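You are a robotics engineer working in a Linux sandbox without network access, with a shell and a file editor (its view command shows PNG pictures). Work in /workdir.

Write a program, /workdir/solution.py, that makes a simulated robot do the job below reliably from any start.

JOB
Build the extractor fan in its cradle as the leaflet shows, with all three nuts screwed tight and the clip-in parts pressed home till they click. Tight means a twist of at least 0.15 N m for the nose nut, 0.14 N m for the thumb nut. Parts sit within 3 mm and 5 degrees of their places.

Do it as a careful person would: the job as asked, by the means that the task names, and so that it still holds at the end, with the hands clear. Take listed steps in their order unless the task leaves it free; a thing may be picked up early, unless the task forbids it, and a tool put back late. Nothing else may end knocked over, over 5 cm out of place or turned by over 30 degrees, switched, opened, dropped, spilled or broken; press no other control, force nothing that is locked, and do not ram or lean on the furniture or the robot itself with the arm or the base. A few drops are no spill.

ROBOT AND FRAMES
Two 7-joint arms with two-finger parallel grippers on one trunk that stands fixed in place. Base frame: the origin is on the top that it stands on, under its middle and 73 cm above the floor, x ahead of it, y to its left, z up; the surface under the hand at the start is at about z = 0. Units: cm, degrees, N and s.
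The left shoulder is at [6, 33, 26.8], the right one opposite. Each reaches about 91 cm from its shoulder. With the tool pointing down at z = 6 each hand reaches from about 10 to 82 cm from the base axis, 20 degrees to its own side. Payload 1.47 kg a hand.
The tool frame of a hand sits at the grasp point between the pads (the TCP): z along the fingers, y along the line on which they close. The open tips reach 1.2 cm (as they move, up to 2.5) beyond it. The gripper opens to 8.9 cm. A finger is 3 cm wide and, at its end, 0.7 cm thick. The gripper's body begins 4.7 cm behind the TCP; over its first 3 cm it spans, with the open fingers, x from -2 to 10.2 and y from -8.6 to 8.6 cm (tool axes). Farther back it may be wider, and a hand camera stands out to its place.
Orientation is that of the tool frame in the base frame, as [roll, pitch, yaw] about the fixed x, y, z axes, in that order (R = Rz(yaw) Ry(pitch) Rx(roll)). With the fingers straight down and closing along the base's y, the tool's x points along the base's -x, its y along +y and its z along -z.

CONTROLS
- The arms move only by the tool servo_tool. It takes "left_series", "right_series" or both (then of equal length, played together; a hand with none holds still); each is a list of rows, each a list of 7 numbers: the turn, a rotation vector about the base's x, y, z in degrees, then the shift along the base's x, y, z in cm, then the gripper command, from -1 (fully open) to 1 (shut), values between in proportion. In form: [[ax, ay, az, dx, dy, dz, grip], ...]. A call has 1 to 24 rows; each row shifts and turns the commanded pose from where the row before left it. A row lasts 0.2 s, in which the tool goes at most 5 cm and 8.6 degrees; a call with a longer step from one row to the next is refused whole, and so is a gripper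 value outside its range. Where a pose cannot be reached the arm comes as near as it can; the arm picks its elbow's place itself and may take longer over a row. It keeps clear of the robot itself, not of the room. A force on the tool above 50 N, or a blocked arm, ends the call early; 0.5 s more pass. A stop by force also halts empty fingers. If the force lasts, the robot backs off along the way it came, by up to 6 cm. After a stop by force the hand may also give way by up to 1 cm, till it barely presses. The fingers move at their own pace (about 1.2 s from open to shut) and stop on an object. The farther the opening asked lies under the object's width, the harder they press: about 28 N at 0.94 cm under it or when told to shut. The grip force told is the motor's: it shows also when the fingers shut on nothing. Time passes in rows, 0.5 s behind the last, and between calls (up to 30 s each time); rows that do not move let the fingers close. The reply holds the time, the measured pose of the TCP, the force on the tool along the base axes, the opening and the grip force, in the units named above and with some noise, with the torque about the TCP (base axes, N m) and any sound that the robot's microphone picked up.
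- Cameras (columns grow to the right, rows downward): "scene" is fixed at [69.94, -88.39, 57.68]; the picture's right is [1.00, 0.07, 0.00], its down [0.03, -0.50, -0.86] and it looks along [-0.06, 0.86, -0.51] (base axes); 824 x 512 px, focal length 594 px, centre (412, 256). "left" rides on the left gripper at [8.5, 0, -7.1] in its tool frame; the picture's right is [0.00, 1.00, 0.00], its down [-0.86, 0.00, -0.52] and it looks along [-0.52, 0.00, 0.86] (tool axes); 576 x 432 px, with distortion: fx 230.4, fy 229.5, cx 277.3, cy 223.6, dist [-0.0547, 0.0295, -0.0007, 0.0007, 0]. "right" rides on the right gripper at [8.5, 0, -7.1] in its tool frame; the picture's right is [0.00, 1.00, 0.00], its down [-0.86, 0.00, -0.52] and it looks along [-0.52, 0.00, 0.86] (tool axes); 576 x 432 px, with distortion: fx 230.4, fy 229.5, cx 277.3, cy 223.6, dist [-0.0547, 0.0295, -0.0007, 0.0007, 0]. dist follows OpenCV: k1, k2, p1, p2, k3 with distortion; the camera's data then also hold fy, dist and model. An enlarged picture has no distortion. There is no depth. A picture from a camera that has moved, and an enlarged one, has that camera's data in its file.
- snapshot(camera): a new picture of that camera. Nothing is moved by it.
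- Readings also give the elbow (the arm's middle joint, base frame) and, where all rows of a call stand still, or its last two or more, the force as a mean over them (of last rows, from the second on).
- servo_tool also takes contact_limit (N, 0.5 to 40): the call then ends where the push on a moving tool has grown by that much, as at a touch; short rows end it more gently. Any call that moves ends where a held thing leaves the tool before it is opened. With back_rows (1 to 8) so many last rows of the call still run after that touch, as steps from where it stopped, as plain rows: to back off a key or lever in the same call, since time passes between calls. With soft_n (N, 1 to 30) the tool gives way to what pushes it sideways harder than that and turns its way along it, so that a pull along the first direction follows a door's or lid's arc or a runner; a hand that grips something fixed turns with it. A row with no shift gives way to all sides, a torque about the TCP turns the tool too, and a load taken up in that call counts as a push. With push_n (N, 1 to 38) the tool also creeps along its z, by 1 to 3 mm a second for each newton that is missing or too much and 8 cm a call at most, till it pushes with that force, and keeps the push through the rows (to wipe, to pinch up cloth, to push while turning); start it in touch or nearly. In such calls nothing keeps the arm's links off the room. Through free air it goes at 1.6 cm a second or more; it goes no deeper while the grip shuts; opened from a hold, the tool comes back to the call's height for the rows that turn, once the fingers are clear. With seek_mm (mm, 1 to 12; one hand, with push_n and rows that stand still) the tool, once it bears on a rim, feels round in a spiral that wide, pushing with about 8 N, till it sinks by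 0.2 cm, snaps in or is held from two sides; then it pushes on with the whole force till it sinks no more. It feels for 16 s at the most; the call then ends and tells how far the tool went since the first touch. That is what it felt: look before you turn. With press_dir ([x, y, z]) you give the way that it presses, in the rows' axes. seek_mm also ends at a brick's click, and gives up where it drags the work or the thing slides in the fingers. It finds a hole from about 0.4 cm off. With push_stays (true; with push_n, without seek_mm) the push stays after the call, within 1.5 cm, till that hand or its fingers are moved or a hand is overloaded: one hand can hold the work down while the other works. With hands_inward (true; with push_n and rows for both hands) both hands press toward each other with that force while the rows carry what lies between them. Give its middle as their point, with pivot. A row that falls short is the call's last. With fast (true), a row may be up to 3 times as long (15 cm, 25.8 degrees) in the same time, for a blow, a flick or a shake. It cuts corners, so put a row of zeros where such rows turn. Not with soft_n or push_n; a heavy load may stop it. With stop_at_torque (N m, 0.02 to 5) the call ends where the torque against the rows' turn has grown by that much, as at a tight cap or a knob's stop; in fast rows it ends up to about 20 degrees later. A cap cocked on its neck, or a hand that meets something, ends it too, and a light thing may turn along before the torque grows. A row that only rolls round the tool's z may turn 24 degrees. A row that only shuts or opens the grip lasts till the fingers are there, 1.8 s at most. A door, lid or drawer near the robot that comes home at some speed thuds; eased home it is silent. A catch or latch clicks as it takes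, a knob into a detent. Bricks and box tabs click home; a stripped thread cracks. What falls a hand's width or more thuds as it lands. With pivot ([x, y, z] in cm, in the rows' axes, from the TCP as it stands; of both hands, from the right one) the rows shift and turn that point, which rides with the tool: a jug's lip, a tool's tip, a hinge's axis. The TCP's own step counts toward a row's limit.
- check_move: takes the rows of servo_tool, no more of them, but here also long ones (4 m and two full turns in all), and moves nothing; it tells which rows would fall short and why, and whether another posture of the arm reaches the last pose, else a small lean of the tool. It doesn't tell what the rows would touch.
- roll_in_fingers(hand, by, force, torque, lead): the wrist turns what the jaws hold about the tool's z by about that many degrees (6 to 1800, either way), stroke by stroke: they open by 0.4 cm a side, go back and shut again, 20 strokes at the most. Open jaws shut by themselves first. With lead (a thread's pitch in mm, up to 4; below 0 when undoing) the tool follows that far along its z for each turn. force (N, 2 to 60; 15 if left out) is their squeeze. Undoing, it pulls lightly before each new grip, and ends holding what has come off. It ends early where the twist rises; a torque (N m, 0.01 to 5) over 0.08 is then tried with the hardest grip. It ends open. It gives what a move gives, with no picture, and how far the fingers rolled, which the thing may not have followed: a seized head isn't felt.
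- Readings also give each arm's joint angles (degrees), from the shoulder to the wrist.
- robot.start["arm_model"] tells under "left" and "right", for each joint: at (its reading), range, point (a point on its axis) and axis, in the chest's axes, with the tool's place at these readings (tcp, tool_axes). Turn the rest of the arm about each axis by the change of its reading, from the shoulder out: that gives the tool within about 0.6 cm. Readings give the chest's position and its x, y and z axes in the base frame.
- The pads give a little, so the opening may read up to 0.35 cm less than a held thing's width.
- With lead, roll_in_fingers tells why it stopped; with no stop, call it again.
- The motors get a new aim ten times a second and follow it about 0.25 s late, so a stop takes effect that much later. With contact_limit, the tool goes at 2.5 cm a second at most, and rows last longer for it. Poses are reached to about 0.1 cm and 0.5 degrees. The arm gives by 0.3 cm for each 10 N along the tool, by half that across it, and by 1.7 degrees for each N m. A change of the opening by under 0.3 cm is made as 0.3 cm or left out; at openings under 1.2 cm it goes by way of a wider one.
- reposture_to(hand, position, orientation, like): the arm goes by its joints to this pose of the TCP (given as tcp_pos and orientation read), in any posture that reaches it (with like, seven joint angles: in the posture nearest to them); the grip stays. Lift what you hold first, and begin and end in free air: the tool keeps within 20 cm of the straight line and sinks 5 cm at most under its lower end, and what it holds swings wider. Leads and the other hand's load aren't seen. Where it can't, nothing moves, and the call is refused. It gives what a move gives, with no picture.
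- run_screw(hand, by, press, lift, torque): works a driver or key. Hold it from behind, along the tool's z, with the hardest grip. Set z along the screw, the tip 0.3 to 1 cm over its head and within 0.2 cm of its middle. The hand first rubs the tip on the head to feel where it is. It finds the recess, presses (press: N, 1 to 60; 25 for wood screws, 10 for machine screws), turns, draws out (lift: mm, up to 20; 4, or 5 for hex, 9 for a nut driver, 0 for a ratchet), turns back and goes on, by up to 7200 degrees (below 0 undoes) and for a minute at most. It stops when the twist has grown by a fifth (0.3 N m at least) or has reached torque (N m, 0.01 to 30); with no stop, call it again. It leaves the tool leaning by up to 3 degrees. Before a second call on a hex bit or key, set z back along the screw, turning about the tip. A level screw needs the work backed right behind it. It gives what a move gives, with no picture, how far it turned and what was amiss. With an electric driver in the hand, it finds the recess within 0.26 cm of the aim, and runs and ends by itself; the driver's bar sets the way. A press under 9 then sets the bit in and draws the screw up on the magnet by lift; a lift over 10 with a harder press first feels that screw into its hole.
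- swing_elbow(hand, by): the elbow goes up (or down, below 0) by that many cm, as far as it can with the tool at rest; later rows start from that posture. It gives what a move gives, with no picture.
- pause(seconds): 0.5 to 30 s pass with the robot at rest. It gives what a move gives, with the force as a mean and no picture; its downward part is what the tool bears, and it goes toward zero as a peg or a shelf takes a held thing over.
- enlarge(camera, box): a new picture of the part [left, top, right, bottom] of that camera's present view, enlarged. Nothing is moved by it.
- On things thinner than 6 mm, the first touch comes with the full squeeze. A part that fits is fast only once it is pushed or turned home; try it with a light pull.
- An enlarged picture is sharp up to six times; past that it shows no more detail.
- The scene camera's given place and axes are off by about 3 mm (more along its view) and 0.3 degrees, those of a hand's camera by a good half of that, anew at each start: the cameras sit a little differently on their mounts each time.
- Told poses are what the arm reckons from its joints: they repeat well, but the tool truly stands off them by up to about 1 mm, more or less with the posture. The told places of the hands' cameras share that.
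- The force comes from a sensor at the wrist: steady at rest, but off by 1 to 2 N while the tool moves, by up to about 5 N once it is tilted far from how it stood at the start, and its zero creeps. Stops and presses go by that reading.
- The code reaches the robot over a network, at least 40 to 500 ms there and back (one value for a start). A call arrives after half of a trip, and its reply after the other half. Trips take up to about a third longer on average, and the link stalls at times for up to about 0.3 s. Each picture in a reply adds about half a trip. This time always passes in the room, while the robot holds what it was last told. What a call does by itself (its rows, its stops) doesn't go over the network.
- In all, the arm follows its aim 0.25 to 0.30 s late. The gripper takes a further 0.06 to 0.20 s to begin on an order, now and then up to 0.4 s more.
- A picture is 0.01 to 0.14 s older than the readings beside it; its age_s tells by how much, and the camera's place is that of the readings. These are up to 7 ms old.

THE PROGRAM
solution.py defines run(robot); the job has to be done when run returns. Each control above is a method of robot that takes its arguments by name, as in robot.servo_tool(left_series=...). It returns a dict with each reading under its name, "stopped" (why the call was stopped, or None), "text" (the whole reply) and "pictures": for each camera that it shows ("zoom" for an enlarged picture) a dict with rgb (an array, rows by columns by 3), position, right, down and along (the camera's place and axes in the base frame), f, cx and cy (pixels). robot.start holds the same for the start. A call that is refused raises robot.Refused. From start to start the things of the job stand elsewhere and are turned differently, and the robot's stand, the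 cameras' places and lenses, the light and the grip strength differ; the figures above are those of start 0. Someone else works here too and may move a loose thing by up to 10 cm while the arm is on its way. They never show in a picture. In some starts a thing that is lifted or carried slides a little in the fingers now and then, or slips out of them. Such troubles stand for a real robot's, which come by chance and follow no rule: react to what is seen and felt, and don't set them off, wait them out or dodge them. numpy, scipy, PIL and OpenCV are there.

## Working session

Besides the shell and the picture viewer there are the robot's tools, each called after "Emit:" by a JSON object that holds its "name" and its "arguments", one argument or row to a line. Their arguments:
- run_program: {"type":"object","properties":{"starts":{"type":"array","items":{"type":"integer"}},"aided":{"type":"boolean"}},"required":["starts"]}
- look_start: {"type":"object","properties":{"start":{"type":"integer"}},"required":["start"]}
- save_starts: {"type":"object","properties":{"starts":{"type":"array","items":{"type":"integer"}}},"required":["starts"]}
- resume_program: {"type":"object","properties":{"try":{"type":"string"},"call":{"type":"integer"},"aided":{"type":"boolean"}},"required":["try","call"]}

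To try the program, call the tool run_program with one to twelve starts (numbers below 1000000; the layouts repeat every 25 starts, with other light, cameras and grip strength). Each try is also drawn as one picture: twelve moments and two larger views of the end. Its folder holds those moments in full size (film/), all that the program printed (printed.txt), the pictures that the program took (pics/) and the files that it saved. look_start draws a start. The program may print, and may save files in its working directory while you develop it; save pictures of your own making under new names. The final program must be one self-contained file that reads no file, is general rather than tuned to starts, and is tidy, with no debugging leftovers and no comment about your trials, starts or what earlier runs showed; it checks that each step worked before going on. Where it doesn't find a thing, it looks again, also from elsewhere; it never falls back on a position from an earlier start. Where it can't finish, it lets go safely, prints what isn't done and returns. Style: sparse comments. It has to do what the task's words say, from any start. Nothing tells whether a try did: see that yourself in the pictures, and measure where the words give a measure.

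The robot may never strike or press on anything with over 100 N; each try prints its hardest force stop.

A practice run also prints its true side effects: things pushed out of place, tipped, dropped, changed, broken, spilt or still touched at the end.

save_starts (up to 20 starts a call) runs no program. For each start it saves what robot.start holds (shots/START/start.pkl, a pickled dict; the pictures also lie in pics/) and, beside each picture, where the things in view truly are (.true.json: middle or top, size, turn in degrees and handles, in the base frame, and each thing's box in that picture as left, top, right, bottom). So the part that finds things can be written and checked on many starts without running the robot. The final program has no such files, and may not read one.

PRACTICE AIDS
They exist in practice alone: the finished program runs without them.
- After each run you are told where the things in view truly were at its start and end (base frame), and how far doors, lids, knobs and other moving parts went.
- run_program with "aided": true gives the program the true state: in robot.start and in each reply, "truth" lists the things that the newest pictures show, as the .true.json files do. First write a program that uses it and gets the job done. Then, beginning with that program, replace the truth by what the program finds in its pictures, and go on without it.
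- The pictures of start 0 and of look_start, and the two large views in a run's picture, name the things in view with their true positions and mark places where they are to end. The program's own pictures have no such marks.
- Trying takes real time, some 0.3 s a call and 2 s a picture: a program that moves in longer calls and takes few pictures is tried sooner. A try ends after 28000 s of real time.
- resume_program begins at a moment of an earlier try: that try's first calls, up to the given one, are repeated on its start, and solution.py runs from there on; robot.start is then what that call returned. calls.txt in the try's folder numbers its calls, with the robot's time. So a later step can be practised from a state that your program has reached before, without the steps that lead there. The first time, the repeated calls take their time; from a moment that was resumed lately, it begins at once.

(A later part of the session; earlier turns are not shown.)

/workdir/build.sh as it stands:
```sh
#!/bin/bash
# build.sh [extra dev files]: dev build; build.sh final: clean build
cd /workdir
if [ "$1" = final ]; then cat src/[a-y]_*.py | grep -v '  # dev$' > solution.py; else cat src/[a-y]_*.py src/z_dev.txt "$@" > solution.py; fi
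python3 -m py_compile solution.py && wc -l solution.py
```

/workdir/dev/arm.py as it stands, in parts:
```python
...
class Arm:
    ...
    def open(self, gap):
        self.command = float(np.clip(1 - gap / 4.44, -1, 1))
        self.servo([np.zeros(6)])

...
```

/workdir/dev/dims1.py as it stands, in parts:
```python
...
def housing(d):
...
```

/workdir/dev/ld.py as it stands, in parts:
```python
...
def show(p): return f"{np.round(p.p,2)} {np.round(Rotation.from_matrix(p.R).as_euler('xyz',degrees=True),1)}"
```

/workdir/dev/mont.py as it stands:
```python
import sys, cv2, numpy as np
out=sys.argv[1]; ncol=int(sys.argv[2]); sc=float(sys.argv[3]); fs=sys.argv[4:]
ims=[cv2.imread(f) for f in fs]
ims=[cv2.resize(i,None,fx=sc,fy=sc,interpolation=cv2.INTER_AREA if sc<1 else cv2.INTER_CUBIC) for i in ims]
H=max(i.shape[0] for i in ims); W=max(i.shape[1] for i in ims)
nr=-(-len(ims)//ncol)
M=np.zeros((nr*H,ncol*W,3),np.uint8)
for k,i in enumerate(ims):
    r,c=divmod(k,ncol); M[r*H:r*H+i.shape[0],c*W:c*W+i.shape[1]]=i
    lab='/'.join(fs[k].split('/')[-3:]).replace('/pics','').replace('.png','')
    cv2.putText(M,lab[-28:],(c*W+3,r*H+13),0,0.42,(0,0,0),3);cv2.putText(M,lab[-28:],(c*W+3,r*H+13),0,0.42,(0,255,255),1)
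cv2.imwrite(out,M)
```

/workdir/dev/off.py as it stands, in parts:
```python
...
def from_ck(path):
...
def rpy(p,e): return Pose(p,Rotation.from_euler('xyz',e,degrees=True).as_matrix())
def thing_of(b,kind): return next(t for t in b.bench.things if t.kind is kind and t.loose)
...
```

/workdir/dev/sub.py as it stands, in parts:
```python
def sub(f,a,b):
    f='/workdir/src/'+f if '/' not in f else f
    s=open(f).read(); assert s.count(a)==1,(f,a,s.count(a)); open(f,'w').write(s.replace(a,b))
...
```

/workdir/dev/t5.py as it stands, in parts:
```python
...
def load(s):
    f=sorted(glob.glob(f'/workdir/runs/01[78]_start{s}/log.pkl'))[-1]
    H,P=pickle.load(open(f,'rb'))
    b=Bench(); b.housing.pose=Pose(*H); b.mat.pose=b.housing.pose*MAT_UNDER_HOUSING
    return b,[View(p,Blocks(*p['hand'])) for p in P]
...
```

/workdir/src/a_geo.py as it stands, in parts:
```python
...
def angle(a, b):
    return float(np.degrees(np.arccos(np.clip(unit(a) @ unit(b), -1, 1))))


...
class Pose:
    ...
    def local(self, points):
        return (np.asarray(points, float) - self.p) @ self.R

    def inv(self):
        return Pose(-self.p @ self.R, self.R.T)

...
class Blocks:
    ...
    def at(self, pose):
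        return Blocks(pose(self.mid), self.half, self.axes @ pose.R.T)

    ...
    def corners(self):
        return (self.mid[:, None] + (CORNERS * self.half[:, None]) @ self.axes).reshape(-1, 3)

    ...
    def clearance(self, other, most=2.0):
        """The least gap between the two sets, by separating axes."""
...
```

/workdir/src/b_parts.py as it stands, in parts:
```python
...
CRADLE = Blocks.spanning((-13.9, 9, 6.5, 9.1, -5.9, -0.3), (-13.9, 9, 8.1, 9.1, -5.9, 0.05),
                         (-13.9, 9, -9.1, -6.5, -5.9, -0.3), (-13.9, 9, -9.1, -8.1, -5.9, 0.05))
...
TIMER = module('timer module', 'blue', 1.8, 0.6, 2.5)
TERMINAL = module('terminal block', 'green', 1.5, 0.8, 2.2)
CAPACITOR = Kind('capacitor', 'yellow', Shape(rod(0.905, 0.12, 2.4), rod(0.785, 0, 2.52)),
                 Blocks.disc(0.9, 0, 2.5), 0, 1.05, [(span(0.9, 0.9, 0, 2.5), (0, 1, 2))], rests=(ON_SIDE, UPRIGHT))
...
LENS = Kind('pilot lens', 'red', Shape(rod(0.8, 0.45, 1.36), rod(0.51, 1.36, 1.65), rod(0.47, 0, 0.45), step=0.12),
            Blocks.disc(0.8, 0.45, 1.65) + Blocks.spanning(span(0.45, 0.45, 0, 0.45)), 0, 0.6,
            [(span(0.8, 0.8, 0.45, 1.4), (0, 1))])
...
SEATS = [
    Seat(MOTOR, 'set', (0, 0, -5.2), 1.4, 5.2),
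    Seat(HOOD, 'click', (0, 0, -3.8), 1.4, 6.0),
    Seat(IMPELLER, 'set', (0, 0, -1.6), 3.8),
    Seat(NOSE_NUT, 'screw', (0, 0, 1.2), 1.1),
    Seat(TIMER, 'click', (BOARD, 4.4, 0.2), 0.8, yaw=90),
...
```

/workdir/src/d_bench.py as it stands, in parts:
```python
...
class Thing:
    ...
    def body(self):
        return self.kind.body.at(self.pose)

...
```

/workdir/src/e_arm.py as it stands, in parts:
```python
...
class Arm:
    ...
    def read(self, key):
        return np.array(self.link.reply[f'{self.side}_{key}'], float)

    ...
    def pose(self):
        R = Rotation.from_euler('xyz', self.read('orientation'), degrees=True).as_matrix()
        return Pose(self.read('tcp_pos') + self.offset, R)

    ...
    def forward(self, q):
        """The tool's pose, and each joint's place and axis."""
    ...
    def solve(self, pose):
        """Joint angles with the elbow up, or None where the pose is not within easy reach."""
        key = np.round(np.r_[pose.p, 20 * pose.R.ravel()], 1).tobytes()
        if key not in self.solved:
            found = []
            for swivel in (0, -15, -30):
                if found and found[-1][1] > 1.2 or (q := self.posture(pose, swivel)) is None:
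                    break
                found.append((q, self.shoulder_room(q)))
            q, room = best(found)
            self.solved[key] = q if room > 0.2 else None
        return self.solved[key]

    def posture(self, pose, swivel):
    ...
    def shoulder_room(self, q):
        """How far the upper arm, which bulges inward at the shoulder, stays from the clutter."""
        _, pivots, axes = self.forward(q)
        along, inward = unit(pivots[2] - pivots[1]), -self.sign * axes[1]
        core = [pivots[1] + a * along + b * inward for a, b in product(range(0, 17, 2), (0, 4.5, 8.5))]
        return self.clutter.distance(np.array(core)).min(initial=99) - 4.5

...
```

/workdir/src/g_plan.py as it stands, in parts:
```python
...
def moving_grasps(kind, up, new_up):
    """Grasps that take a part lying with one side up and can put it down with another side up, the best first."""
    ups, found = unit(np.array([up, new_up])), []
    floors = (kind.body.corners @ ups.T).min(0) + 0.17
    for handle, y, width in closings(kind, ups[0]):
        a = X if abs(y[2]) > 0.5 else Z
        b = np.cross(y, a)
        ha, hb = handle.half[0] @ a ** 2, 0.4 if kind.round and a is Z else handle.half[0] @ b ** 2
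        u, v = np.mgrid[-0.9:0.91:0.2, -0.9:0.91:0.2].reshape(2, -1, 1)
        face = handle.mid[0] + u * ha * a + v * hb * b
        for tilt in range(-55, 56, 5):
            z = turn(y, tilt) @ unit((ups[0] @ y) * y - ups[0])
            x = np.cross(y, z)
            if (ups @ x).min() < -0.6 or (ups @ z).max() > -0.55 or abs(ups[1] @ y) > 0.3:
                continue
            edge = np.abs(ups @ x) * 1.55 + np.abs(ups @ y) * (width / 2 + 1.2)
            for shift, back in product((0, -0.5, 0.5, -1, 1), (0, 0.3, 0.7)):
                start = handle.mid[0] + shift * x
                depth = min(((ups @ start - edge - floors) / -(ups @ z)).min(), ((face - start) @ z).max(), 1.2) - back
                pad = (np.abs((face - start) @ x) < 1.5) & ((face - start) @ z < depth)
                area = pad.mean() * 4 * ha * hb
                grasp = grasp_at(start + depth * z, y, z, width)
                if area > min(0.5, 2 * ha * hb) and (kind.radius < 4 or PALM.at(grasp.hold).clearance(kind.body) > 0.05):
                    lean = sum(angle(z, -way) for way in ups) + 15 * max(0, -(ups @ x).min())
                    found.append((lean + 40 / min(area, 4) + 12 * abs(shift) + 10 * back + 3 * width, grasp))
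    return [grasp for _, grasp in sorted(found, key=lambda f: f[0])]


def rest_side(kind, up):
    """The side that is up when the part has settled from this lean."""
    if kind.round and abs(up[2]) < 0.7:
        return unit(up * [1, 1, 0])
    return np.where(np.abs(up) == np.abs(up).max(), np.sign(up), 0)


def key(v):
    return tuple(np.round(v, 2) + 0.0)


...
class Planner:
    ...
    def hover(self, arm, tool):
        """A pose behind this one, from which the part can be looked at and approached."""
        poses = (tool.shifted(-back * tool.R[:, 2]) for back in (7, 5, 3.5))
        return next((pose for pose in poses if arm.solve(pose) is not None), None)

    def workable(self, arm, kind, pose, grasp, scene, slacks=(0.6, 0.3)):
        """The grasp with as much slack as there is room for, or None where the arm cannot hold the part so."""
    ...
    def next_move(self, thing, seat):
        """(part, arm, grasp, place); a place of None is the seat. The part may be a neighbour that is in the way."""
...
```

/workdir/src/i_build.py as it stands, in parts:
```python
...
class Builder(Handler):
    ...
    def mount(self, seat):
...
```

```bash
cd /workdir && cat > /tmp/a.py <<'E'
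exec(open('/workdir/dev/off.py').read())
import glob
def tools(run):
    b=from_ck(run+'/ck04.pkl'); out=[]
    for f in sorted(glob.glob(f'/workdir/runs/{run}/pics/*_zoom.json'),key=lambda f:int(f.split('/')[-1].split('_')[0])):
        d=json.load(open(f)); cam=Pose(d['position'],np.array([d[k] for k in ('right','down','along')]).T)
        out.append((int(f.split('/')[-1].split('_')[0]),cam))
    return b,out
for run,lo,hi in (('031_start19',284,305),('031_start20',782,800),('031_start20',305,312),('031_start13',280,325),('031_start23',250,275)):
    b,cams=tools(run); arm=b.arms[1]
    c=b.bench.clutter[:1]; print(run,'board',np.round(c.corners[c.corners[:,2]>20],1).tolist())
    for n,cam in cams:
        if lo<=n<=hi:
            tool=cam*arm.mount.inv(); q=arm.solve(tool)
            print(n,show(tool),q if q is None else (np.round(q), round(arm.shoulder_room(q),1)))
E
python3 /tmp/a.py 2>&1 | grep -v -i warn; ls runs/031_start19/pics | head -5
```

```text
031_start19 board [[15.7, -28.8, 26.1], [15.7, 13.8, 26.1], [16.6, -28.8, 26.6], [16.6, 13.8, 26.6]]
031_start20 board [[15.3, -24.3, 26.2], [16.1, 18.3, 26.2], [16.2, -24.3, 26.7], [16.9, 18.3, 26.7]]
031_start20 board [[15.3, -24.3, 26.2], [16.1, 18.3, 26.2], [16.2, -24.3, 26.7], [16.9, 18.3, 26.7]]
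031_start13 board [[19.1, -33.6, 26.1], [16.8, 8.9, 26.1], [19.9, -33.6, 26.6], [17.7, 9.0, 26.6]]
306 [55.08 -7.71 17.93] [-179.8   -0.1   30.4] (array([ 27.,  18.,   0., 102.,   0.,  60.,  -3.]), np.float64(8.2))
309 [ 64.48 -47.92  17.47] [-153.9   13.8    7. ] (array([-22.,  60.,   0.,  35.,  17., 109., -23.]), np.float64(1.2))
311 [ 61.5  -35.48  18.25] [-165.1   21.8  165.7] (array([   3.,   10.,    0.,  118.,  -33.,   40., -136.]), np.float64(8.4))
314 [ 63.13 -40.51  10.91] [-179.9   -0.1 -148.8] (array([ -7.,  28.,   0., 100.,  -0.,  52., 141.]), np.float64(6.0))
324 [ 59.09 -45.58   6.81] [179.7  -0.7 -58.4] (array([-13.,  26.,   0., 110.,  -1.,  43.,  46.]), np.float64(5.4))
031_start23 board [[14.6, -25.9, 26.1], [16.8, 16.6, 26.1], [15.5, -26.0, 26.6], [17.7, 16.6, 26.6]]
263 [55.29 -7.65 17.91] [-179.8   -0.1 -159.6] None
266 [ 36.66 -34.92  16.42] [148.3   7.2  -4.3] (array([ 16., -14.,   0., 145., -29.,  70.,  33.]), np.float64(5.7))
268 [ 36.83 -48.73  18.37] [ 168.2   23.  -145. ] (array([-10., -19., -30., 144.,  18.,  60.,  94.]), np.float64(2.7))
271 [ 37.56 -43.99  10.78] [-179.9   -0.1  124.8] (array([ -19.,  -15.,    0.,  154.,   -0.,   41., -144.]), np.float64(1.4))
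000_left.json
000_left.png
000_right.json
000_right.png
000_scene.json
```

View /workdir/runs/031_start19/film/06_598s.png

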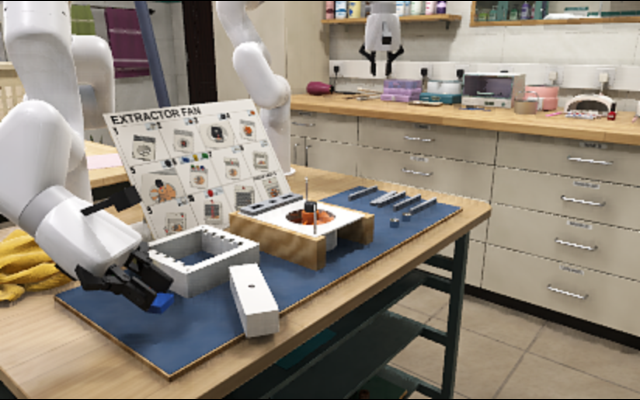

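```bash
cd /workdir && cat > /tmp/a.py <<'E'
exec(open('/workdir/dev/off.py').read())
def rep(arm,tool,name):
    for sw in (0,-15,-30):
        q=arm.posture(tool,sw)
        if q is not None:
            _,piv,ax=arm.forward(q)
            print('  ',name,show(tool),sw,np.round(q),round(arm.shoulder_room(q),1),'elbow',np.round(piv[3],1))
    print('   chosen',np.round(arm.solve(tool)))
def case(run,ck,kind,pose,place=False):
    b=from_ck(f'{run}/ck{ck:02d}.pkl'); t=thing_of(b,kind); t.pose=pose; t.top_known=True
    c=b.bench.clutter[:1]; print(run,'board',np.round(c.corners[c.corners[:,2]>26.3],1).tolist())
    part,arm,grasp,pl=b.planner.next_move(t,SEATS[ck]); print(' ->',pl and show(pl))
    tool=(pl if place else t.pose)*grasp.hold
    rep(arm,tool,'at'); rep(arm,b.planner.hover(arm,tool),'hover')
case('031_start19',4,TIMER,rpy([69.48,-43.92,1.72],[103.2,-21.3,144.3]))
case('031_start20',11,LENS,rpy([69.89,-29.55,.81],[90,0,89.5]))
case('031_start13',4,TIMER,rpy([60.18,-44.82,1.79],[90,0,-58.4]),True)
case('031_start23',4,TIMER,rpy([60.77,-44.44,1.79],[90,0,-24.7]),True)
E
python3 /tmp/a.py 2>&1 | grep -v -i warn; python3 - <<'E'
import pickle,numpy as np
s=pickle.load(open('/workdir/runs/031_start19/ck04.pkl','rb'))['start']
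m=s['arm_model']['right']
for k,v in m.items(): print(k,v)
print(s['text'][:1500])
E
```

```text
031_start19 board [[16.6, -28.8, 26.6], [16.6, 13.8, 26.6]]
 -> [ 61.56 -44.9    1.79] [ 90.   -0.  -63.2]
   at [ 70.57 -42.54   3.86] [167.7   5.1 -31.9] 0 [-5. 59.  0. 57. -9. 74. 29.] 0.7 elbow [ 33.7 -35.6  37.4]
   at [ 70.57 -42.54   3.86] [167.7   5.1 -31.9] -15 [  2.  60. -15.  57.   4.  74.  24.] 1.0 elbow [ 33.9 -33.2  37.1]
   at [ 70.57 -42.54   3.86] [167.7   5.1 -31.9] -30 [ 10.  63. -30.  57.  18.  75.  18.] 0.9 elbow [ 34.2 -30.8  36.2]
   chosen [  2.  60. -15.  57.   4.  74.  24.]
   hover [ 71.88 -41.59  10.67] [167.7   5.1 -31.9] 0 [-4. 61.  0. 43. -9. 87. 28.] 0.5 elbow [ 34.  -35.1  36.6]
   hover [ 71.88 -41.59  10.67] [167.7   5.1 -31.9] -15 [  2.  61. -15.  43.   4.  86.  24.] 0.8 elbow [ 34.1 -33.5  36.5]
   hover [ 71.88 -41.59  10.67] [167.7   5.1 -31.9] -30 [  7.  63. -30.  43.  17.  88.  19.] 0.6 elbow [ 34.3 -32.1  35.8]
   chosen [  2.  61. -15.  43.   4.  86.  24.]
031_start20 board [[16.2, -24.3, 26.7], [16.9, 18.3, 26.7]]
 -> [ 51.29 -25.96   1.4 ] [ 24.   -0.  179.5]
   at [ 72.2  -29.57   2.88] [180.   10.   -0.5] 0 [ 3. 64.  0. 50.  1. 76.  3.] 0.4 elbow [ 34.5 -31.6  35.2]
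   at [ 72.2  -29.57   2.88] [180.   10.   -0.5] -15 [ 10.  64. -15.  50.  14.  77.  -2.] 0.7 elbow [ 34.4 -29.5  34.9]
   at [ 72.2  -29.57   2.88] [180.   10.   -0.5] -30 [ 16.  67. -30.  49.  28.  80.  -7.] 0.6 elbow [ 34.4 -27.7  34. ]
   chosen [ 10.  64. -15.  50.  14.  77.  -2.]
   hover [ 73.06 -29.58   7.8 ] [180.   10.   -0.5] 0 [ 3. 65.  0. 39.  1. 86.  3.] 0.1 elbow [ 34.8 -31.6  34.3]
   hover [ 73.06 -29.58   7.8 ] [180.   10.   -0.5] -15 [  8.  66. -15.  38.  14.  87.  -1.] 0.3 elbow [ 34.8 -30.3  34.1]
   hover [ 73.06 -29.58   7.8 ] [180.   10.   -0.5] -30 [ 13.  68. -30.  38.  27.  88.  -5.] 0.3 elbow [ 34.8 -29.2  33.5]
   chosen [  8.  66. -15.  38.  14.  87.  -1.]
031_start13 board [[19.9, -33.6, 26.6], [17.7, 9.0, 26.6]]
 -> [ 59.12 -45.53   1.19] [   0.     0.  -148.4]
   at [ 60.41 -47.63   4.22] [180.   35.  -58.4] 0 [-23.  56.   0.  64.  19.  90.  30.] 1.6 elbow [ 31.  -43.8  38.8]
   at [ 60.41 -47.63   4.22] [180.   35.  -58.4] -15 [-15.  57. -15.  63.  30.  93.  25.] 1.9 elbow [ 32.1 -41.3  38.4]
   at [ 60.41 -47.63   4.22] [180.   35.  -58.4] -30 [ -7.  60. -30.  62.  41.  97.  20.] 1.9 elbow [ 33.2 -39.   37.4]
   chosen [-23.  56.   0.  64.  19.  90.  30.]
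   hover [ 61.91 -50.07   8.31] [180.   35.  -58.4] 0 [-25.  61.   0.  48.  19. 100.  32.] 0.8 elbow [ 31.5 -44.9  36.4]
   hover [ 61.91 -50.07   8.31] [180.   35.  -58.4] -15 [-19.  62. -15.  48.  30. 103.  27.] 1.0 elbow [ 32.4 -43.3  36. ]
   hover [ 61.91 -50.07   8.31] [180.   35.  -58.4] -30 [-13.  65. -30.  46.  42. 106.  24.] 0.8 elbow [ 33.1 -41.9  35.3]
   chosen [-19.  62. -15.  48.  30. 103.  27.]
031_start23 board [[15.5, -26.0, 26.6], [17.7, 16.6, 26.6]]
 -> [ 60.24 -45.52   1.2 ] [  0.    0.  -54.7]
   at [ 62.25 -44.1    4.22] [180.   35.   35.3] 0 [ -2.  58.   0.  62. -21.  90. -32.] 0.5 elbow [ 33.5 -34.2  38.1]
   at [ 62.25 -44.1    4.22] [180.   35.   35.3] -15 [  6.  58. -15.  62.  -9.  88. -38.] 1.1 elbow [ 33.6 -31.5  37.9]
   at [ 62.25 -44.1    4.22] [180.   35.   35.3] -30 [ 14.  61. -30.  62.   3.  87. -44.] 0.9 elbow [ 33.7 -28.8  36.9]
   chosen [  6.  58. -15.  62.  -9.  88. -38.]
   hover [ 64.59 -42.44   8.32] [180.   35.   35.3] 0 [ -1.  63.   0.  45. -20. 101. -35.] -0.1 elbow [ 34.5 -33.3  35.4]
   hover [ 64.59 -42.44   8.32] [180.   35.   35.3] -15 [  6.  64. -15.  46.  -8.  99. -39.] 0.4 elbow [ 34.5 -31.6  35.3]
   hover [ 64.59 -42.44   8.32] [180.   35.   35.3] -30 [ 12.  66. -30.  46.   4.  99. -44.] 0.1 elbow [ 34.6 -29.9  34.7]
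   chosen [  6.  64. -15.  46.  -8.  99. -39.]
at [61.38, -29.57, -23.08, 117.81, -11.27, 89.76, -138.83]
range [[-175.0, 175.0], [-116.0, 118.0], [-175.0, 175.0], [-3.0, 181.0], [-175.0, 175.0], [-95.0, 178.0], [-175.0, 175.0]]
point [[6.0, -33.0, 0.0], [6.0, -33.0, 0.0], [-0.93, -45.69, 25.49], [2.89, -42.99, 27.87], [29.71, -21.59, 35.33], [29.71, -21.59, 35.33], [35.45, -16.61, 25.63]]
axis [[0.0, 0.0, 1.0], [-0.8778, 0.479, 0.0], [-0.2364, -0.4332, 0.8697], [-0.6443, 0.7399, 0.1934], [0.7536, 0.6573, -0.0041], [-0.6573, 0.7536, -0.0021], [0.0014, -0.0016, -1.0]]
slides [False, False, False, False, False, False, False]
tcp [35.48, -16.63, 10.65]
tool_axes [[-1.0, 0.0013, -0.0014], [0.0013, 1.0, -0.0016], [0.0014, -0.0016, -1.0]]
time_s: 0.0
left_tcp_pos: [35.71, 59.92, 32.59]
left_orientation: [179.9, 0.0, 180.0]
left_ft_force: [0.0, 0.0, 0.0]
left_wrist_torque: [0.0, 0.0, 0.0]
left_finger_gap: 8.89
left_grasp_force: 0.1
left_joint angles: [-34.7, -15.3, -6.5, 116.6, -1.8, 78.6, 139.4]
left_elbow: [3.42, 31.89, 56.38]
right_tcp_pos: [35.45, -16.64, 37.44]
right_orientation: [-179.9, 0.1, 179.9]
right_ft_force: [0.0, 0.0, 0.0]
right_wrist_torque: [0.0, 0.0, 0.0]
right_finger_gap: 8.89
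right_grasp_force: 0.1
right_joint angles: [61.4, -29.6, -23.1, 117.8, -11.3, 89.8, -138.8]
right_elbow: [2.89, -42.99, 54.7]
chest position: [0.0, 0.01, 26.8]
chest axes: [[1.0, -0.0004, 0.0], [0.0004, 1.0, 0.0], [0.0, 0.0, 1.0]]
```

```bash
cd /workdir && echo "#22"; awk '/== step 16/,0' runs/031_start22/log.txt | cut -c1-150 | head -70; echo "#15"; grep -B6 -A8 "jaws met" runs/031_start15/log.txt | cut -c1-150; echo "#18"; grep -B5 -A4 "stopped on its way" runs/031_start18/log.txt | cut -c1-150;  echo "#20"; grep -B4 -A4 "left arm was stopped on its way" runs/031_start20/log.txt | cut -c1-150; echo "#24"; grep -B6 -A6 "no hand" runs/031_start24/log.txt | cut -c1-150
```

```text
#22
== step 16 slat call 841 t=1289
t=1289 slat left slack 0.6 lean 35 -> [47.43 28.39  7.69] [90.  -0.  94.3]
  confirm slat 0.95 [54.22 28.56  1.64] [91.8 90.  96.1] [ 0.04 -0.02  0.01]
  took slat left 1.6 1.6
  hold 0.65 [-0.   -0.09 -0.  ] [-0.   0.1 -0.2] | slid 0.8 [-0.19 -0.1   0.1 ] [-0.1 -0.3 -0.1]
  down [-0.   -0.07 -0.06]
  confirm slat 0.9 [47.44 28.17  7.68] [90. -0. 95.] [ 0.02 -0.15 -0.  ]
t=1313 slat left slack 0.6 lean 35 -> [48.23 18.45  1.2 ] [  0.   0. -25.]
  confirm slat 0.91 [47.52 28.19  7.7 ] [90.   0.  95.2] [0.08 0.02 0.02]
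  took slat left 0.92 0.9
  hold 0.82 [0.   0.06 0.  ] [ 0.1  0.1 -0.2] | slid 0.87 [-0.11  0.09  0.12] [ 0.5  1.2 -0.2]
  down [ 0.05  0.04 -0.03]
  confirm slat 0.95 [48.31 18.44  1.2 ] [ -0.    0.  -24.8] [ 0.03 -0.03 -0.  ]
t=1340 slat left slack 0.6 lean 0 -> None
  confirm slat 0.95 [48.3  18.39  1.2 ] [  0.    0.  -24.8] [-0.01 -0.05 -0.  ]
  took slat left 0.88 0.9
  hold 0.78 [0.   0.08 0.  ] [-0.   0.2 -0.1] | slid 0.79 [0.   0.08 0.22] [ 0.  -1.  -0.1]
  base 0.93 [ 0.07 -0.04 -0.02] [-0.03 -0.01  0.  ]
  lowered 0.72 of 0.7 [ 0.01 -0.03] [-0.7  0.2  0.5] [ 0.13 -0.14  0.02]
   pushed 11 [50.32 -7.55 14.83] [-0.7 -0.6  7.8] [ 0.18 -0.12  0.05]
   pushed 11 [50.32 -7.55 14.83] [-1.3  1.6 11. ] [ 0.23 -0.1   0.04]
  firmer 0.7 [-0.05  0.04]
  hold 0.83 [0.   0.01 0.  ] [ 0.   0.2 -0. ] | slid 0.82 [-0.    0.01  0.17] [ 0.  -0.9 -0.1]
  base 0.95 [ 0.07 -0.03 -0.02] [-0.04 -0.01  0.01]
  lowered 0.67 of 0.7 [ 0.05 -0.03] [-0.1  0.   0.4] [ 0.17 -0.17  0.01]
   pushed 11 [50.41 -7.55 14.76] [-0.4  0.2  6.3] [-0.27 -0.12  0.01]
   pushed 11 [50.41 -7.51 14.61] [-0.2  0.1  8. ] [-0.4  -0.15  0.02]
   pushed 11 [50.36 -7.49 14.49] [0.  0.1 8.3] [-0.42 -0.13  0.04]
   pushed 11 [50.35 -7.49 14.44] [ 1.8 -1.1  8.7] [-0.33 -0.16  0.07]
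   pushed 11 [50.35 -7.49 14.44] [-0.1 -0.4 12. ] [-0.26 -0.07  0.09]
  firmer 0.29 [-0.04  0.1 ]
   wiggled [50.34 -7.5  14.4 ] [ 0.2 -1.2 12.2] [ 0.03 -0.14  0.11]
   pushed 26 [50.33 -7.5  14.4 ] [-0.4  0.5 18.7] [ 0.12 -0.09  0.07]
   pushed 26 [50.32 -7.5  14.39] [-0.4 -0.3 24.7] [ 0.33 -0.07  0.11]
  verify 0.81 [ 0.04 -0.02 -0.09] [ 1.4 -0.9  0.3]
  pressing [ 0.03 -0.03  0.09]
   pushed 46 [50.26 -7.54 14.81] [-0.4 -0.2  8.1] [ 0.14 -0.16  0.03]
   pushed 46 [50.24 -7.54 14.8 ] [ 0.3  0.  14.8] [ 0.22 -0.21  0.01]
   pushed 46 [50.23 -7.53 14.8 ] [-0.2 -0.3 21.8] [ 0.33 -0.2   0.04]
   pushed 46 [50.21 -7.52 14.79] [-1.2  0.1 29.6] [ 0.41 -0.21  0.06]
   pushed 46 [50.19 -7.51 14.79] [-0.1 -0.4 35. ] [ 0.5  -0.27  0.04]
   pushed 46 [50.18 -7.5  14.79] [-1.2  0.  42.6] [ 0.61 -0.28  0.05]
   pushed 46 [50.17 -7.5  14.78] [-1.7  0.1 46.6] [ 0.7  -0.26  0.06]
  verify 0.83 [-0.02 -0.02 -0.17] [ 1.  -0.7  0.1]
  pressing [ 0.13 -0.03  0.11]
   pushed 46 [ 50.38 -11.56  14.85] [0.1 0.  7.3] [ 0.02 -0.18  0.03]
   pushed 46 [ 50.36 -11.55  14.83] [ 0.8  0.5 14.5] [-0.01 -0.21  0.01]
   pushed 46 [ 50.34 -11.54  14.82] [ 1.  -0.6 19.9] [ 0.07 -0.24  0.03]
   pushed 46 [ 50.33 -11.54  14.81] [ 0.9 -0.8 26.7] [ 0.11 -0.26  0.02]
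   pushed 46 [ 50.33 -11.54  14.81] [-1.2  0.3 34.7] [ 0.52 -0.23  0.05]
   pushed 46 [ 50.31 -11.54  14.8 ] [ 0.3 -1.5 40.4] [ 0.34 -0.28  0.04]
    stopped: servo_tool stopped in row 3 (left hand): the arm was blocked; the commanded pose is now the measured one
   pushed 46 [ 50.3  -11.53  14.83] [0.  0.2 2.3] [ 0.21 -0.13  0.03]
   pushed 46 [ 50.29 -11.55  14.82] [-0.6  0.4 10.2] [ 0.27 -0.18  0.01]
   pushed 46 [ 50.28 -11.55  14.81] [-0.4 -0.1 16.8] [ 0.35 -0.19  0.02]
  verify 0.82 [0.   0.   0.04] [-0.1 -1.6 -0. ]
  pressing [-0.01 -0.    0.12]
   pushed 46 [50.24 -3.54 14.87] [0.9 0.7 7.9] [ 0.05 -0.21  0.01]
   pushed 46 [50.23 -3.52 14.84] [-0.1  1.  14.6] [-0.04 -0.21  0.01]
   pushed 46 [50.22 -3.51 14.82] [-0.9  1.  22.5] [-0.09 -0.19  0.03]
   pushed 46 [50.21 -3.5  14.81] [-0.9  1.4 30.3] [-0.01 -0.24 -0.01]
   pushed 46 [50.19 -3.49 14.81] [ 0.5  0.6 36.8] [ 0.07 -0.28 -0.02]
   pushed 46 [50.16 -3.49 14.8 ] [-0.7  0.6 44.6] [ 0.14 -0.29  0.01]
TROUBLE the slat has not clicked
t=1454 slat right slack 0.6 lean 0 -> None
  confirm slat 0.86 [50.46 -7.66 10.83] [  -3.4    1.7 -179.2] [ 0.16 -0.08  0.05]
  took slat right 0.92 0.9
  hold 0.81 [0.   0.07 0.  ] [-0.   0.2  0. ] | slid 0.81 [ 0.    0.08 -0.02] [-0.   0.5  0. ]
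  base 0.55 [ 0.12 -0.15 -0.12] [ 0.03 -0.    0.3 ]
  lowered 0.96 of 0.7 [0.06 0.03] [ 1.2  0.6 -3.7] [-0.24 -0.01 -0.06]
#15
  verify 0.77 [-0.06 -0.01  0.08] [ 1.5 -1.5 -0.6]
== step 5 capacitor call 291 t=458
  confirm capacitor 0.92 [ 52.62 -18.06   2.12] [90.   0.  79.6] [-0.02  0.12  0.02]
  top -2
t=468 front frame right slack 0.6 lean 0 -> [47.34 11.41  1.19] [ 0.   0.  -0.4]
  confirm front frame 0.58 [ 47.34 -29.81   1.2 ] [-0.  -0.  -0.2] [-0.01 -0.14 -0.01]
TROUBLE the jaws met something on their way to the front frame
found front frame 0.94 [ 50.43 -29.91   1.2 ] [-0.  -0.  -0.6]
t=486 capacitor right slack 0.6 lean 5 -> [52.11 10.61  2.1 ] [90.  -0.  79.6]
  confirm capacitor 0.86 [ 55.12 -18.46   2.09] [  90.    -0.  -100.6] [ 0.05  0.05 -0.02]
  top 1
  took capacitor right 2.49 2.5
  hold 0.89 [-0.03  0.    0.  ] [-0.   0.   0.1] | slid 0.84 [0.   0.01 0.02] [-0.2 -1.7 -0. ]
  down [ 0.01 -0.02 -0.01]
  confirm capacitor 0.9 [52.16 10.66  2.09] [90.  -0.5 79. ] [ 0.05  0.04 -0.  ]
#18
t=1506 slat left slack 0.6 lean 0 -> None
  confirm slat 0.94 [48.51 30.55  1.19] [ -0.    0.  114.7] [ 0.04  0.01 -0.  ]
  took slat left 0.92 0.9
    stopped: reposture_to stopped (left hand): the held thing left the tool; the commanded pose is now the measured one
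    ['heard: thud']
TROUBLE the left arm was stopped on its way
found slat 0.94 [53.75 15.86  1.18] [ 0.  -0.  66.5]
t=1537 slat right slack 0.6 lean 0 -> None
  confirm slat 0.94 [53.75 15.92  1.2 ] [ 0.  0. 66.] [0.   0.06 0.02]
  took slat right 0.92 0.9
#20
  confirm slat 0.94 [53.53 21.46  1.21] [ -0.   -0.  105.8] [ 0.07 -0.02 -0.  ]
  took slat left 0.92 0.9
    stopped: servo_tool stopped in row 4 (left hand): the held thing left the tool; the commanded pose is now the measured one
    ['heard: thud']
TROUBLE the left arm was stopped on its way
found slat 0.93 [53.51 21.5   1.21] [ -0.   0. 106.]
t=1789 slat left slack 0.6 lean 0 -> None
  confirm slat 0.93 [53.53 21.52  1.21] [ -0.   0. 106.] [ 0.02  0.03 -0.  ]
  took slat left 0.92 0.9
#24
  firmer 0.12 [-0.08  0.16]
   pushed 12 [60.32 -7.38 14.18] [-0.3  0.2 11.3] [0.02 0.07 0.02]
    ['heard: snap']
   wiggled [60.33 -7.36 14.1 ] [ 2.7 -2.3  9.1] [-0.02  0.08  0.1 ]
  verify 0.81 [ 0.02  0.01 -0.  ] [ 0.2 -0.1 -0.1]
== step 13 slat call 813 t=1232
TROUBLE no hand gets at the slat
found slat 0.9 [50.53 26.2   1.63] [25.2 90.  26.4]
t=1240 slat left slack 0.3 lean 0 -> None
  confirm slat 0.93 [48.92 27.5   1.19] [   0.    -0.  -179.8] [-0.02  0.02 -0.03]
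  took slat left 0.92 0.9
  hold 0.82 [-0.   -0.04  0.  ] [ 0.   0.1 -0.2] | slid 0.85 [-0.   -0.05  0.06] [-0.   0.9 -0.2]
  base 0.89 [ 0.18 -0.01  0.02] [-0.03 -0.08  0.4 ]
```

```bash
cd /workdir && awk '/== step 16/,0' runs/031_start22/log.txt | cut -c1-150 | sed -n 70,110p; ls runs/031_start22/k0[6-9]* | tail -22; grep -h "pressing" runs/031_start*/log.txt | head -20; grep -h " confirm " runs/031_start*/log.txt runs/024_start*/log.txt | sed 's/.*confirm //' | awk '{for(i=1;i<=NF;i++) if($i ~ /^0\.[0-9]+$/){print $i, $1; break}}' | sort -n | awk '$1>0.44 && $1<0.8' | tr '\n' ';'
```

```text
  lowered 0.96 of 0.7 [0.06 0.03] [ 1.2  0.6 -3.7] [-0.24 -0.01 -0.06]
   pushed 11 [50.29 -7.75 15.14] [1.6 2.5 3.6] [-0.71 -0.04 -0.03]
   pushed 11 [50.28 -7.73 14.89] [1.1 1.7 6.8] [-0.62 -0.03 -0.05]
   pushed 11 [50.28 -7.73 14.89] [-1.   0.6 10.5] [-0.6   0.   -0.05]
  firmer 0.69 [0.01 0.05]
  hold 0.72 [-0.    0.01 -0.  ] [-0.   0.  -0.1] | slid 0.69 [-0.    0.01  0.1 ] [-0.  -1.1 -0.1]
  base 0.68 [ 0.21 -0.17 -0.12] [ 0.03 -0.    0.09]
  lowered 0.35 of 0.7 [0.08 0.  ] [ 0.2 -0.2  1.1] [-0.23 -0.05 -0.03]
   pushed 12 [50.36 -7.75 14.75] [1.5 0.  7.3] [-0.62 -0.1   0.05]
   pushed 12 [50.37 -7.73 14.52] [1.3 1.7 8.4] [-0.66 -0.09  0.04]
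   pushed 12 [50.37 -7.73 14.51] [-0.2  0.5 11.9] [-0.63 -0.04  0.05]
   wiggled [50.4  -7.75 14.5 ] [ 0.1 -0.9 11.8] [-0.27 -0.06 -0.09]
   pushed 26 [50.38 -7.75 14.49] [ 1.4  0.5 19.5] [-0.46  0.02 -0.04]
   pushed 26 [50.37 -7.76 14.49] [-0.6 -0.5 25.8] [-0.4   0.02 -0.04]
  verify 0.43 [-0.07  0.02 -0.42] [-0.9 -2.2 -0.6]
TROUBLE the slat does not sit in its place
found slat 0.18 [ 40.54 -10.84   1.65] [82.5 90.  80.3]
found slat 0.63 [ 27.29 -46.34   0.68] [-175.    61.2  -11.8]
  confirm slat 0.33 [ 27.6  -45.42   0.68] [-174.8   63.   -11.6] [0.31 0.92 0.  ]
TROUBLE the slat is not where it was
found slat 0.69 [ 26.16 -26.61   0.17] [18.7 76.7 88.9]
  confirm slat 0.22 [ 27.96 -27.2    0.45] [-95.5  90.  -26.3] [ 1.8  -0.59  0.28]
TROUBLE the slat is not where it was
found slat 0.64 [ 29.65 -49.93   0.42] [180.   60.2 -17.1]
  confirm slat 0.19 [ 29.41 -50.95   0.36] [180.   62.7 -18. ] [-0.24 -1.02 -0.06]
TROUBLE the slat is not where it was
found slat 0 None
found slat 0.75 [ 64.05 -25.67   1.2 ] [-0.  -0.   0.3]
t=1698 slat right slack 0.6 lean 0 -> None
  confirm slat 0.25 [ 64.03 -24.02   1.2 ] [-0.   0.   0.1] [-0.02  1.65 -0.  ]
TROUBLE the slat is not where it was
runs/031_start22/k060_base_frame.jpg
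runs/031_start22/k061_hold_slat.jpg
runs/031_start22/k062_base_frame.jpg
runs/031_start22/k063_verify_slat.jpg
runs/031_start22/k064_verify_slat.jpg
runs/031_start22/k065_verify_slat.jpg
runs/031_start22/k066_hold_slat.jpg
runs/031_start22/k067_base_frame.jpg
runs/031_start22/k068_hold_slat.jpg
runs/031_start22/k069_base_frame.jpg
runs/031_start22/k070_verify_slat.jpg
  pressing [0.02 0.01 0.18]
  pressing [0.08 0.   0.29]
  pressing [0.01 0.08 0.18]
  pressing [ 0.03 -0.03  0.09]
  pressing [ 0.13 -0.03  0.11]
  pressing [-0.01 -0.    0.12]
  pressing [0.03 0.01 0.17]
0.45 capacitor;0.46 capacitor;0.46 capacitor;0.46 capacitor;0.47 timer;0.47 timer;0.49 capacitor;0.49 slat;0.49 terminal;0.5 timer;0.51 capacitor;0.51 capacitor;0.51 capacitor;0.51 terminal;0.52 capacitor;0.52 capacitor;0.52 capacitor;0.54 timer;0.55 capacitor;0.56 pilot;0.58 front;0.6 capacitor;0.6 nose;0.6 timer;0.6 timer;0.63 capacitor;0.63 nose;0.64 nose;0.65 nose;0.66 nose;0.66 nose;0.66 nose;0.67 nose;0.67 nose;0.67 nose;0.68 nose;0.68 nose;0.68 nose;0.68 nose;0.68 nose;0.69 nose;0.69 nose;0.69 thumb;0.7 nose;0.7 nose;0.7 nose;0.7 nose;0.7 thumb;0.71 nose;0.71 nose;0.71 nose;0.71 nose;0.71 nose;0.72 nose;0.72 nose;0.72 nose;0.72 timer;0.73 capacitor;0.73 motor;0.73 nose;0.73 nose;0.73 nose;0.73 nose;0.73 thumb;0.73 thumb;0.73 timer;0.74 capacitor;0.74 motor;0.74 nose;0.74 nose;0.74 nose;0.74 nose;0.74 nose;0.74 nose;0.74 nose;0.74 nose;0.74 nose;0.74 nose;0.74 nose;0.74 thumb;0.74 timer;0.75 impeller;0.75 nose;0.75 nose;0.75 nose;0.75 nose;0.75 nose;0.75 terminal;0.75 terminal;0.75 thumb;0.75 thumb;0.75 timer;0.75 timer;0.75 timer;0.76 capacitor;0.76 impeller;0.76 slat;0.76 thumb;0.76 thumb;0.76 thumb;0.76 thumb;0.76 timer;0.77 capacitor;0.77 capacitor;0.77 motor;0.77 nose;0.77 thumb;0.77 thumb;0.77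 thumb;0.77 thumb;0.77 thumb;0.77 thumb;0.77 thumb;0.78 capacitor;0.78 nose;0.78 terminal;0.78 terminal;0.78 thumb;0.78 thumb;0.78 thumb;0.78 thumb;0.79 motor;0.79 nose;0.79 terminal;0.79 thumb;0.79 thumb;0.79 thumb;0.79 thumb;0.79 thumb;0.79 thumb;0.79 thumb;0.79 thumb;0.79 thumb;0.79 thumb;0.79 timer;
```

```bash
cd /workdir && python3 dev/mont.py /tmp/m.png 3 0.9 runs/031_start22/k06{2,3,4,5,6}_*.jpg runs/031_start22/k070*.jpg; grep -h -A4 "pressing" runs/031_start{14,20,21,23}/log.txt | cut -c1-100 | head -30
```

```text
  pressing [0.02 0.01 0.18]
   pushed 46 [55.28 -7.53  7.95] [-0.6 -0.2  8.7] [0.05 0.05 0.  ]
   pushed 46 [55.28 -7.54  7.93] [-0.5 -0.4 16.2] [0.02 0.11 0.  ]
   pushed 46 [55.29 -7.53  7.9 ] [-2.1 -0.7 23.5] [0.05 0.1  0.  ]
    ['heard: snap']
--
  pressing [0.08 0.   0.29]
   pushed 46 [55.39 -7.54  8.04] [0.  0.6 7.8] [0.17 0.03 0.  ]
   pushed 46 [55.42 -7.52  8.03] [-0.6  0.5 14.9] [0.2  0.13 0.01]
   pushed 46 [55.39 -7.5   8.  ] [ 0.   0.9 21.1] [0.18 0.05 0.  ]
    ['heard: snap']
--
  pressing [0.01 0.08 0.18]
   pushed 46 [ 44.71 -16.99  12.07] [-2.1 -0.5 10.6] [ 0.07  0.1  -0.02]
   pushed 46 [ 44.69 -17.    12.05] [-2.9  0.  20.2] [ 0.05  0.13 -0.03]
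   pushed 46 [ 44.66 -17.02  12.03] [-2.  -0.8 29.4] [ 0.06  0.1  -0.02]
    ['heard: snap']
--
  pressing [0.03 0.01 0.17]
   pushed 46 [55.26 -7.53  7.93] [-0.7  0.3  8.3] [-0.08  0.05  0.01]
   pushed 46 [55.28 -7.54  7.92] [-1.6 -0.4 16.8] [-0.12  0.12  0.01]
   pushed 46 [55.26 -7.54  7.9 ] [-2.2 -1.2 24.6] [-0.14  0.15  0.02]
    ['heard: snap']
```

View /tmp/m.png

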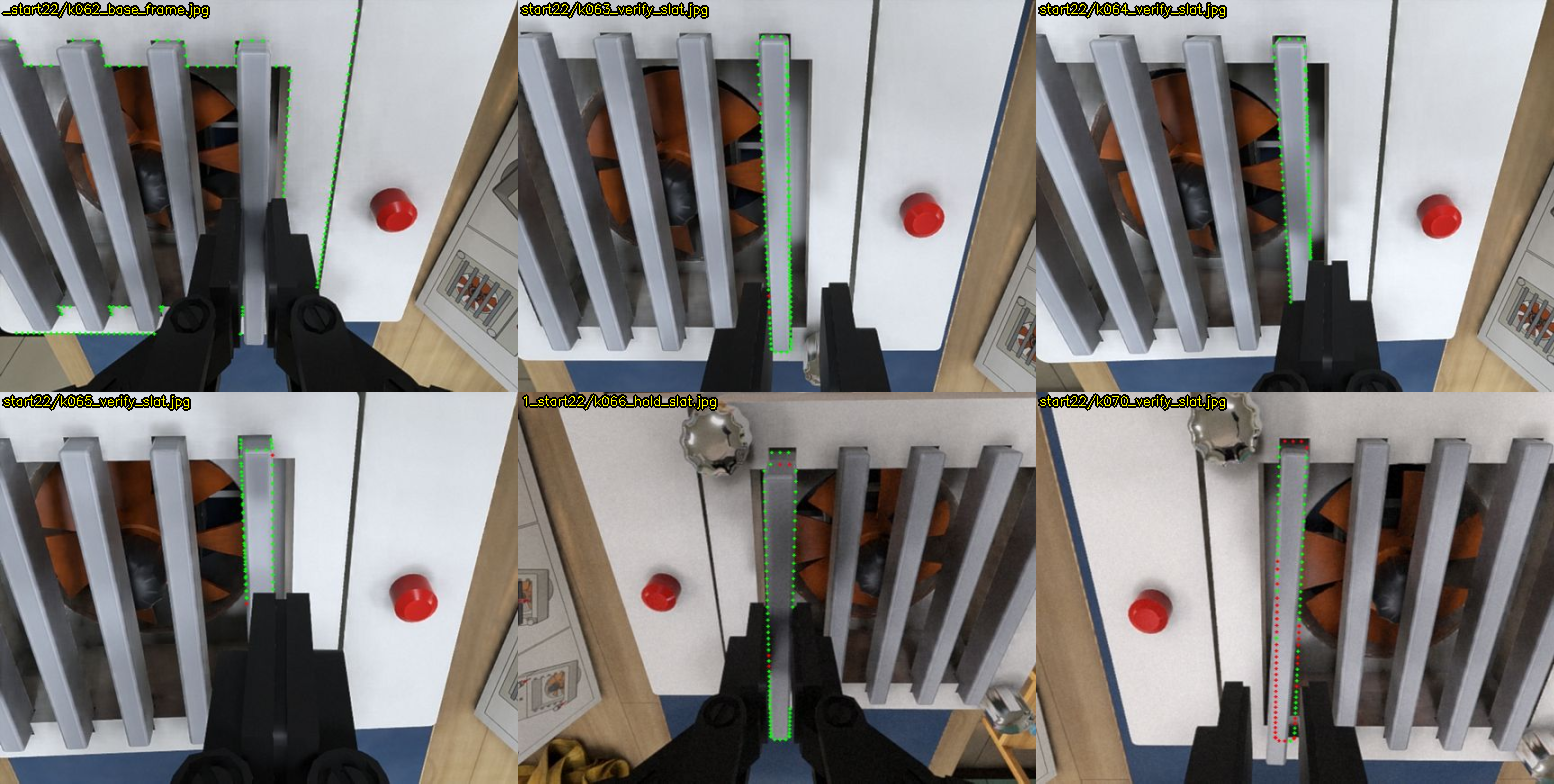

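```bash
cd /workdir && cat > /tmp/a.py <<'E'
exec(open('/workdir/dev/off.py').read())
import glob
for d in sorted(glob.glob('/workdir/runs/031_start*')+glob.glob('/workdir/runs/024_start*')):
    try: b=from_ck(d.split('/')[-1]+'/ck00.pkl')
    except Exception as e: print(d,e); continue
    fixed=CRADLE.at(b.bench.housing.pose)
    out=[]
    for t in b.bench.things:
        if t.pose and (c:=t.body.clearance(fixed,9))<2.0: out.append(f"{t.kind.name} {c:.2f} {np.round(b.bench.housing.pose.local(t.middle),1)} axis {np.round(t.pose.R[:,2],2)}")
    print(d[-7:],out)
E
python3 /tmp/a.py 2>&1 | grep -v -i warn; grep -n -A3 "== step 5" runs/031_start13/log.txt | head; ls runs/031_start13/pics | tail -30 | tr '\n' ' '
```

```text
start25 ['timer module 1.48 [12.5 -5.5 -5.3] axis [ 0.51  0.86 -0.  ]']
start26 ['capacitor 1.53 [-16.6 -10.   -5. ] axis [1.   0.08 0.  ]', 'timer module 0.94 [  0.5 -12.2  -5.3] axis [ 0.85  0.53 -0.  ]']
start27 ['front frame 1.95 [ -5.7 -20.4  -3.6] axis [-0. -0.  1.]']
start28 ['front frame 1.96 [ -7.7 -19.3  -3.7] axis [-0.  0.  1.]']
start29 []
start30 []
start31 ['impeller 1.60 [-11.9  15.6  -4.9] axis [0. 0. 1.]']
start32 []
start33 []
start34 []
start35 ['front frame 0.53 [ -7.4 -17.7  -3.7] axis [-0. -0.  1.]']
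start36 []
start13 ['terminal block 0.29 [-15.3  -9.4  -5.1] axis [0.93 0.36 0.  ]', 'capacitor 0.17 [  2.7 -10.8  -5. ] axis [0.65 0.76 0.  ]']
start14 []
start15 ['wiring cover 2.00 [  7.7 -19.3  -4.1] axis [-0.  0.  1.]', 'capacitor 0.58 [ -1.4 -10.8  -5. ] axis [ 0.98 -0.19 -0.  ]']
start16 []
start17 []
start18 ['front frame 0.81 [ -6.  -18.6  -3.6] axis [-0.  0.  1.]']
start19 []
start20 ['terminal block 0.26 [ -4.  -11.1  -5.1] axis [ 0.57 -0.82  0.  ]']
start21 []
start22 ['capacitor 1.39 [ -0.2 -11.5  -5. ] axis [1.   0.05 0.  ]']
start23 ['pilot lens 0.82 [ -9.  -10.7  -4.9] axis [ 0. -0.  1.]']
start24 ['terminal block 0.87 [-11.  -11.1  -5.1] axis [-0.02  1.   -0.  ]']
124:== step 5 capacitor call 335 t=541
125-  confirm capacitor 0.87 [ 57.14 -19.24   2.09] [ 90.    0.1 141.5] [0.01 0.04 0.  ]
126-  top 1
127-TROUBLE no hand gets at the capacitor
400_zoom.json 400_zoom.png 402_zoom.json 402_zoom.png 408_zoom.json 408_zoom.png 410_zoom.json 410_zoom.png 412_zoom.json 412_zoom.png 414_zoom.json 414_zoom.png 419_zoom.json 419_zoom.png 421_zoom.json 421_zoom.png 423_zoom.json 423_zoom.png 425_zoom.json 425_zoom.png 431_zoom.json 431_zoom.png 433_zoom.json 433_zoom.png 435_zoom.json 435_zoom.png 437_zoom.json 437_zoom.png 442_zoom.json 442_zoom.png 
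```

```bash
cd /workdir && python3 - <<'E'
exec(open('/workdir/dev/sub.py').read())
sub('src/g_plan.py',"product((0, -0.5, 0.5, -1, 1), (0, 0.3, 0.7))","product((0, -0.5, 0.5, -1, 1, -1.5, 1.5, -1.9, 1.9), (0, 0.3, 0.7))")
sub('src/e_arm.py',"found[-1][1] > 1.2","found[-1][1] > 2.4")
sub('src/e_arm.py',"q if room > 0.2 else None","q if room > 1.7 else None")
E
./build.sh; cat dev/sub.py; cat > /tmp/a.py <<'E'
exec(open('/workdir/dev/off.py').read())
b=from_ck('031_start13/ck05.pkl'); P=b.planner
for kind,pose in ((CAPACITOR,None),(CAPACITOR,rpy([57.14,-19.24,2.09],[90,0.1,141.5])),(TERMINAL,None)):
    t=thing_of(b,kind); t.pose=pose or t.pose
    up=t.pose.R[2]; G=moving_grasps(kind,key(up),key(rest_side(kind,up))); print(kind.name,len(G),np.round(t.middle,2))
    for P.margin in (0.25,0.05):
      for name,scene in (('all',P.scene(t)),('fixed',P.scene(t,*[o for o in b.bench.things if o.loose]))):
        t0=time.time(); ok=[(i,arm.side[0],round(angle((t.pose*g.hold).R[:,2],-Z)),round(g.width,1),np.round(g.hold.p-kind.middle,1).tolist()) for i,g in enumerate(G) for arm in b.arms[1:] if P.workable(arm,kind,t.pose,g,scene,[0.3])]
        print(P.margin,name,len(ok),ok[:4],round(time.time()-t0,1))
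E
python3 /tmp/a.py 2>&1 | grep -v -i warn
```

```text
1763 solution.py
def sub(f,a,b):
    f='/workdir/src/'+f if '/' not in f else f
    s=open(f).read(); assert s.count(a)==1,(f,a,s.count(a)); open(f,'w').write(s.replace(a,b))
def cut(f,a,b,new):
    """replace from the start of a up to the start of b (b None: end of file)"""
    f='/workdir/src/'+f if '/' not in f else f
    s=open(f).read(); assert s.count(a)==1,(f,a,s.count(a)); i=s.index(a); j=s.index(b,i+1) if b else len(s)
    open(f,'w').write(s[:i]+new+s[j:])
capacitor 1096 [ 57.95 -18.32   2.09]
0.25 all 0 [] 0.3
0.25 fixed 0 [] 0.3
0.05 all 2 [(756, 'r', 20, np.float64(1.8), [0.0, 2.1, -1.8]), (792, 'r', 10, np.float64(1.8), [0.0, 2.3, -1.9])] 0.3
0.05 fixed 2 [(756, 'r', 20, np.float64(1.8), [0.0, 2.1, -1.8]), (792, 'r', 10, np.float64(1.8), [0.0, 2.3, -1.9])] 0.3
capacitor 1096 [ 57.92 -18.26   2.09]
0.25 all 0 [] 0.3
0.25 fixed 0 [] 0.3
0.05 all 1 [(792, 'r', 10, np.float64(1.8), [0.0, 2.3, -1.9])] 0.3
0.05 fixed 2 [(756, 'r', 20, np.float64(1.8), [0.0, 2.1, -1.8]), (792, 'r', 10, np.float64(1.8), [0.0, 2.3, -1.9])] 0.3
terminal block 1372 [ 39.95 -16.9    2.  ]
0.25 all 32 [(5, 'r', 0, np.float64(3.0), [0.0, 1.8, 0.0]), (14, 'r', 0, np.float64(3.0), [0.0, 1.8, -0.5]), (19, 'r', 0, np.float64(3.0), [0.0, 2.1, 0.0]), (31, 'r', 5, np.float64(3.0), [0.0, 1.9, -0.2])] 0.6
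0.25 fixed 32 [(5, 'r', 0, np.float64(3.0), [0.0, 1.8, 0.0]), (14, 'r', 0, np.float64(3.0), [0.0, 1.8, -0.5]), (19, 'r', 0, np.float64(3.0), [0.0, 2.1, 0.0]), (31, 'r', 5, np.float64(3.0), [0.0, 1.9, -0.2])] 0.5
0.05 all 32 [(5, 'r', 0, np.float64(3.0), [0.0, 1.8, 0.0]), (14, 'r', 0, np.float64(3.0), [0.0, 1.8, -0.5]), (19, 'r', 0, np.float64(3.0), [0.0, 2.1, 0.0]), (31, 'r', 5, np.float64(3.0), [0.0, 1.9, -0.2])] 0.5
0.05 fixed 32 [(5, 'r', 0, np.float64(3.0), [0.0, 1.8, 0.0]), (14, 'r', 0, np.float64(3.0), [0.0, 1.8, -0.5]), (19, 'r', 0, np.float64(3.0), [0.0, 2.1, 0.0]), (31, 'r', 5, np.float64(3.0), [0.0, 1.9, -0.2])] 0.5
```

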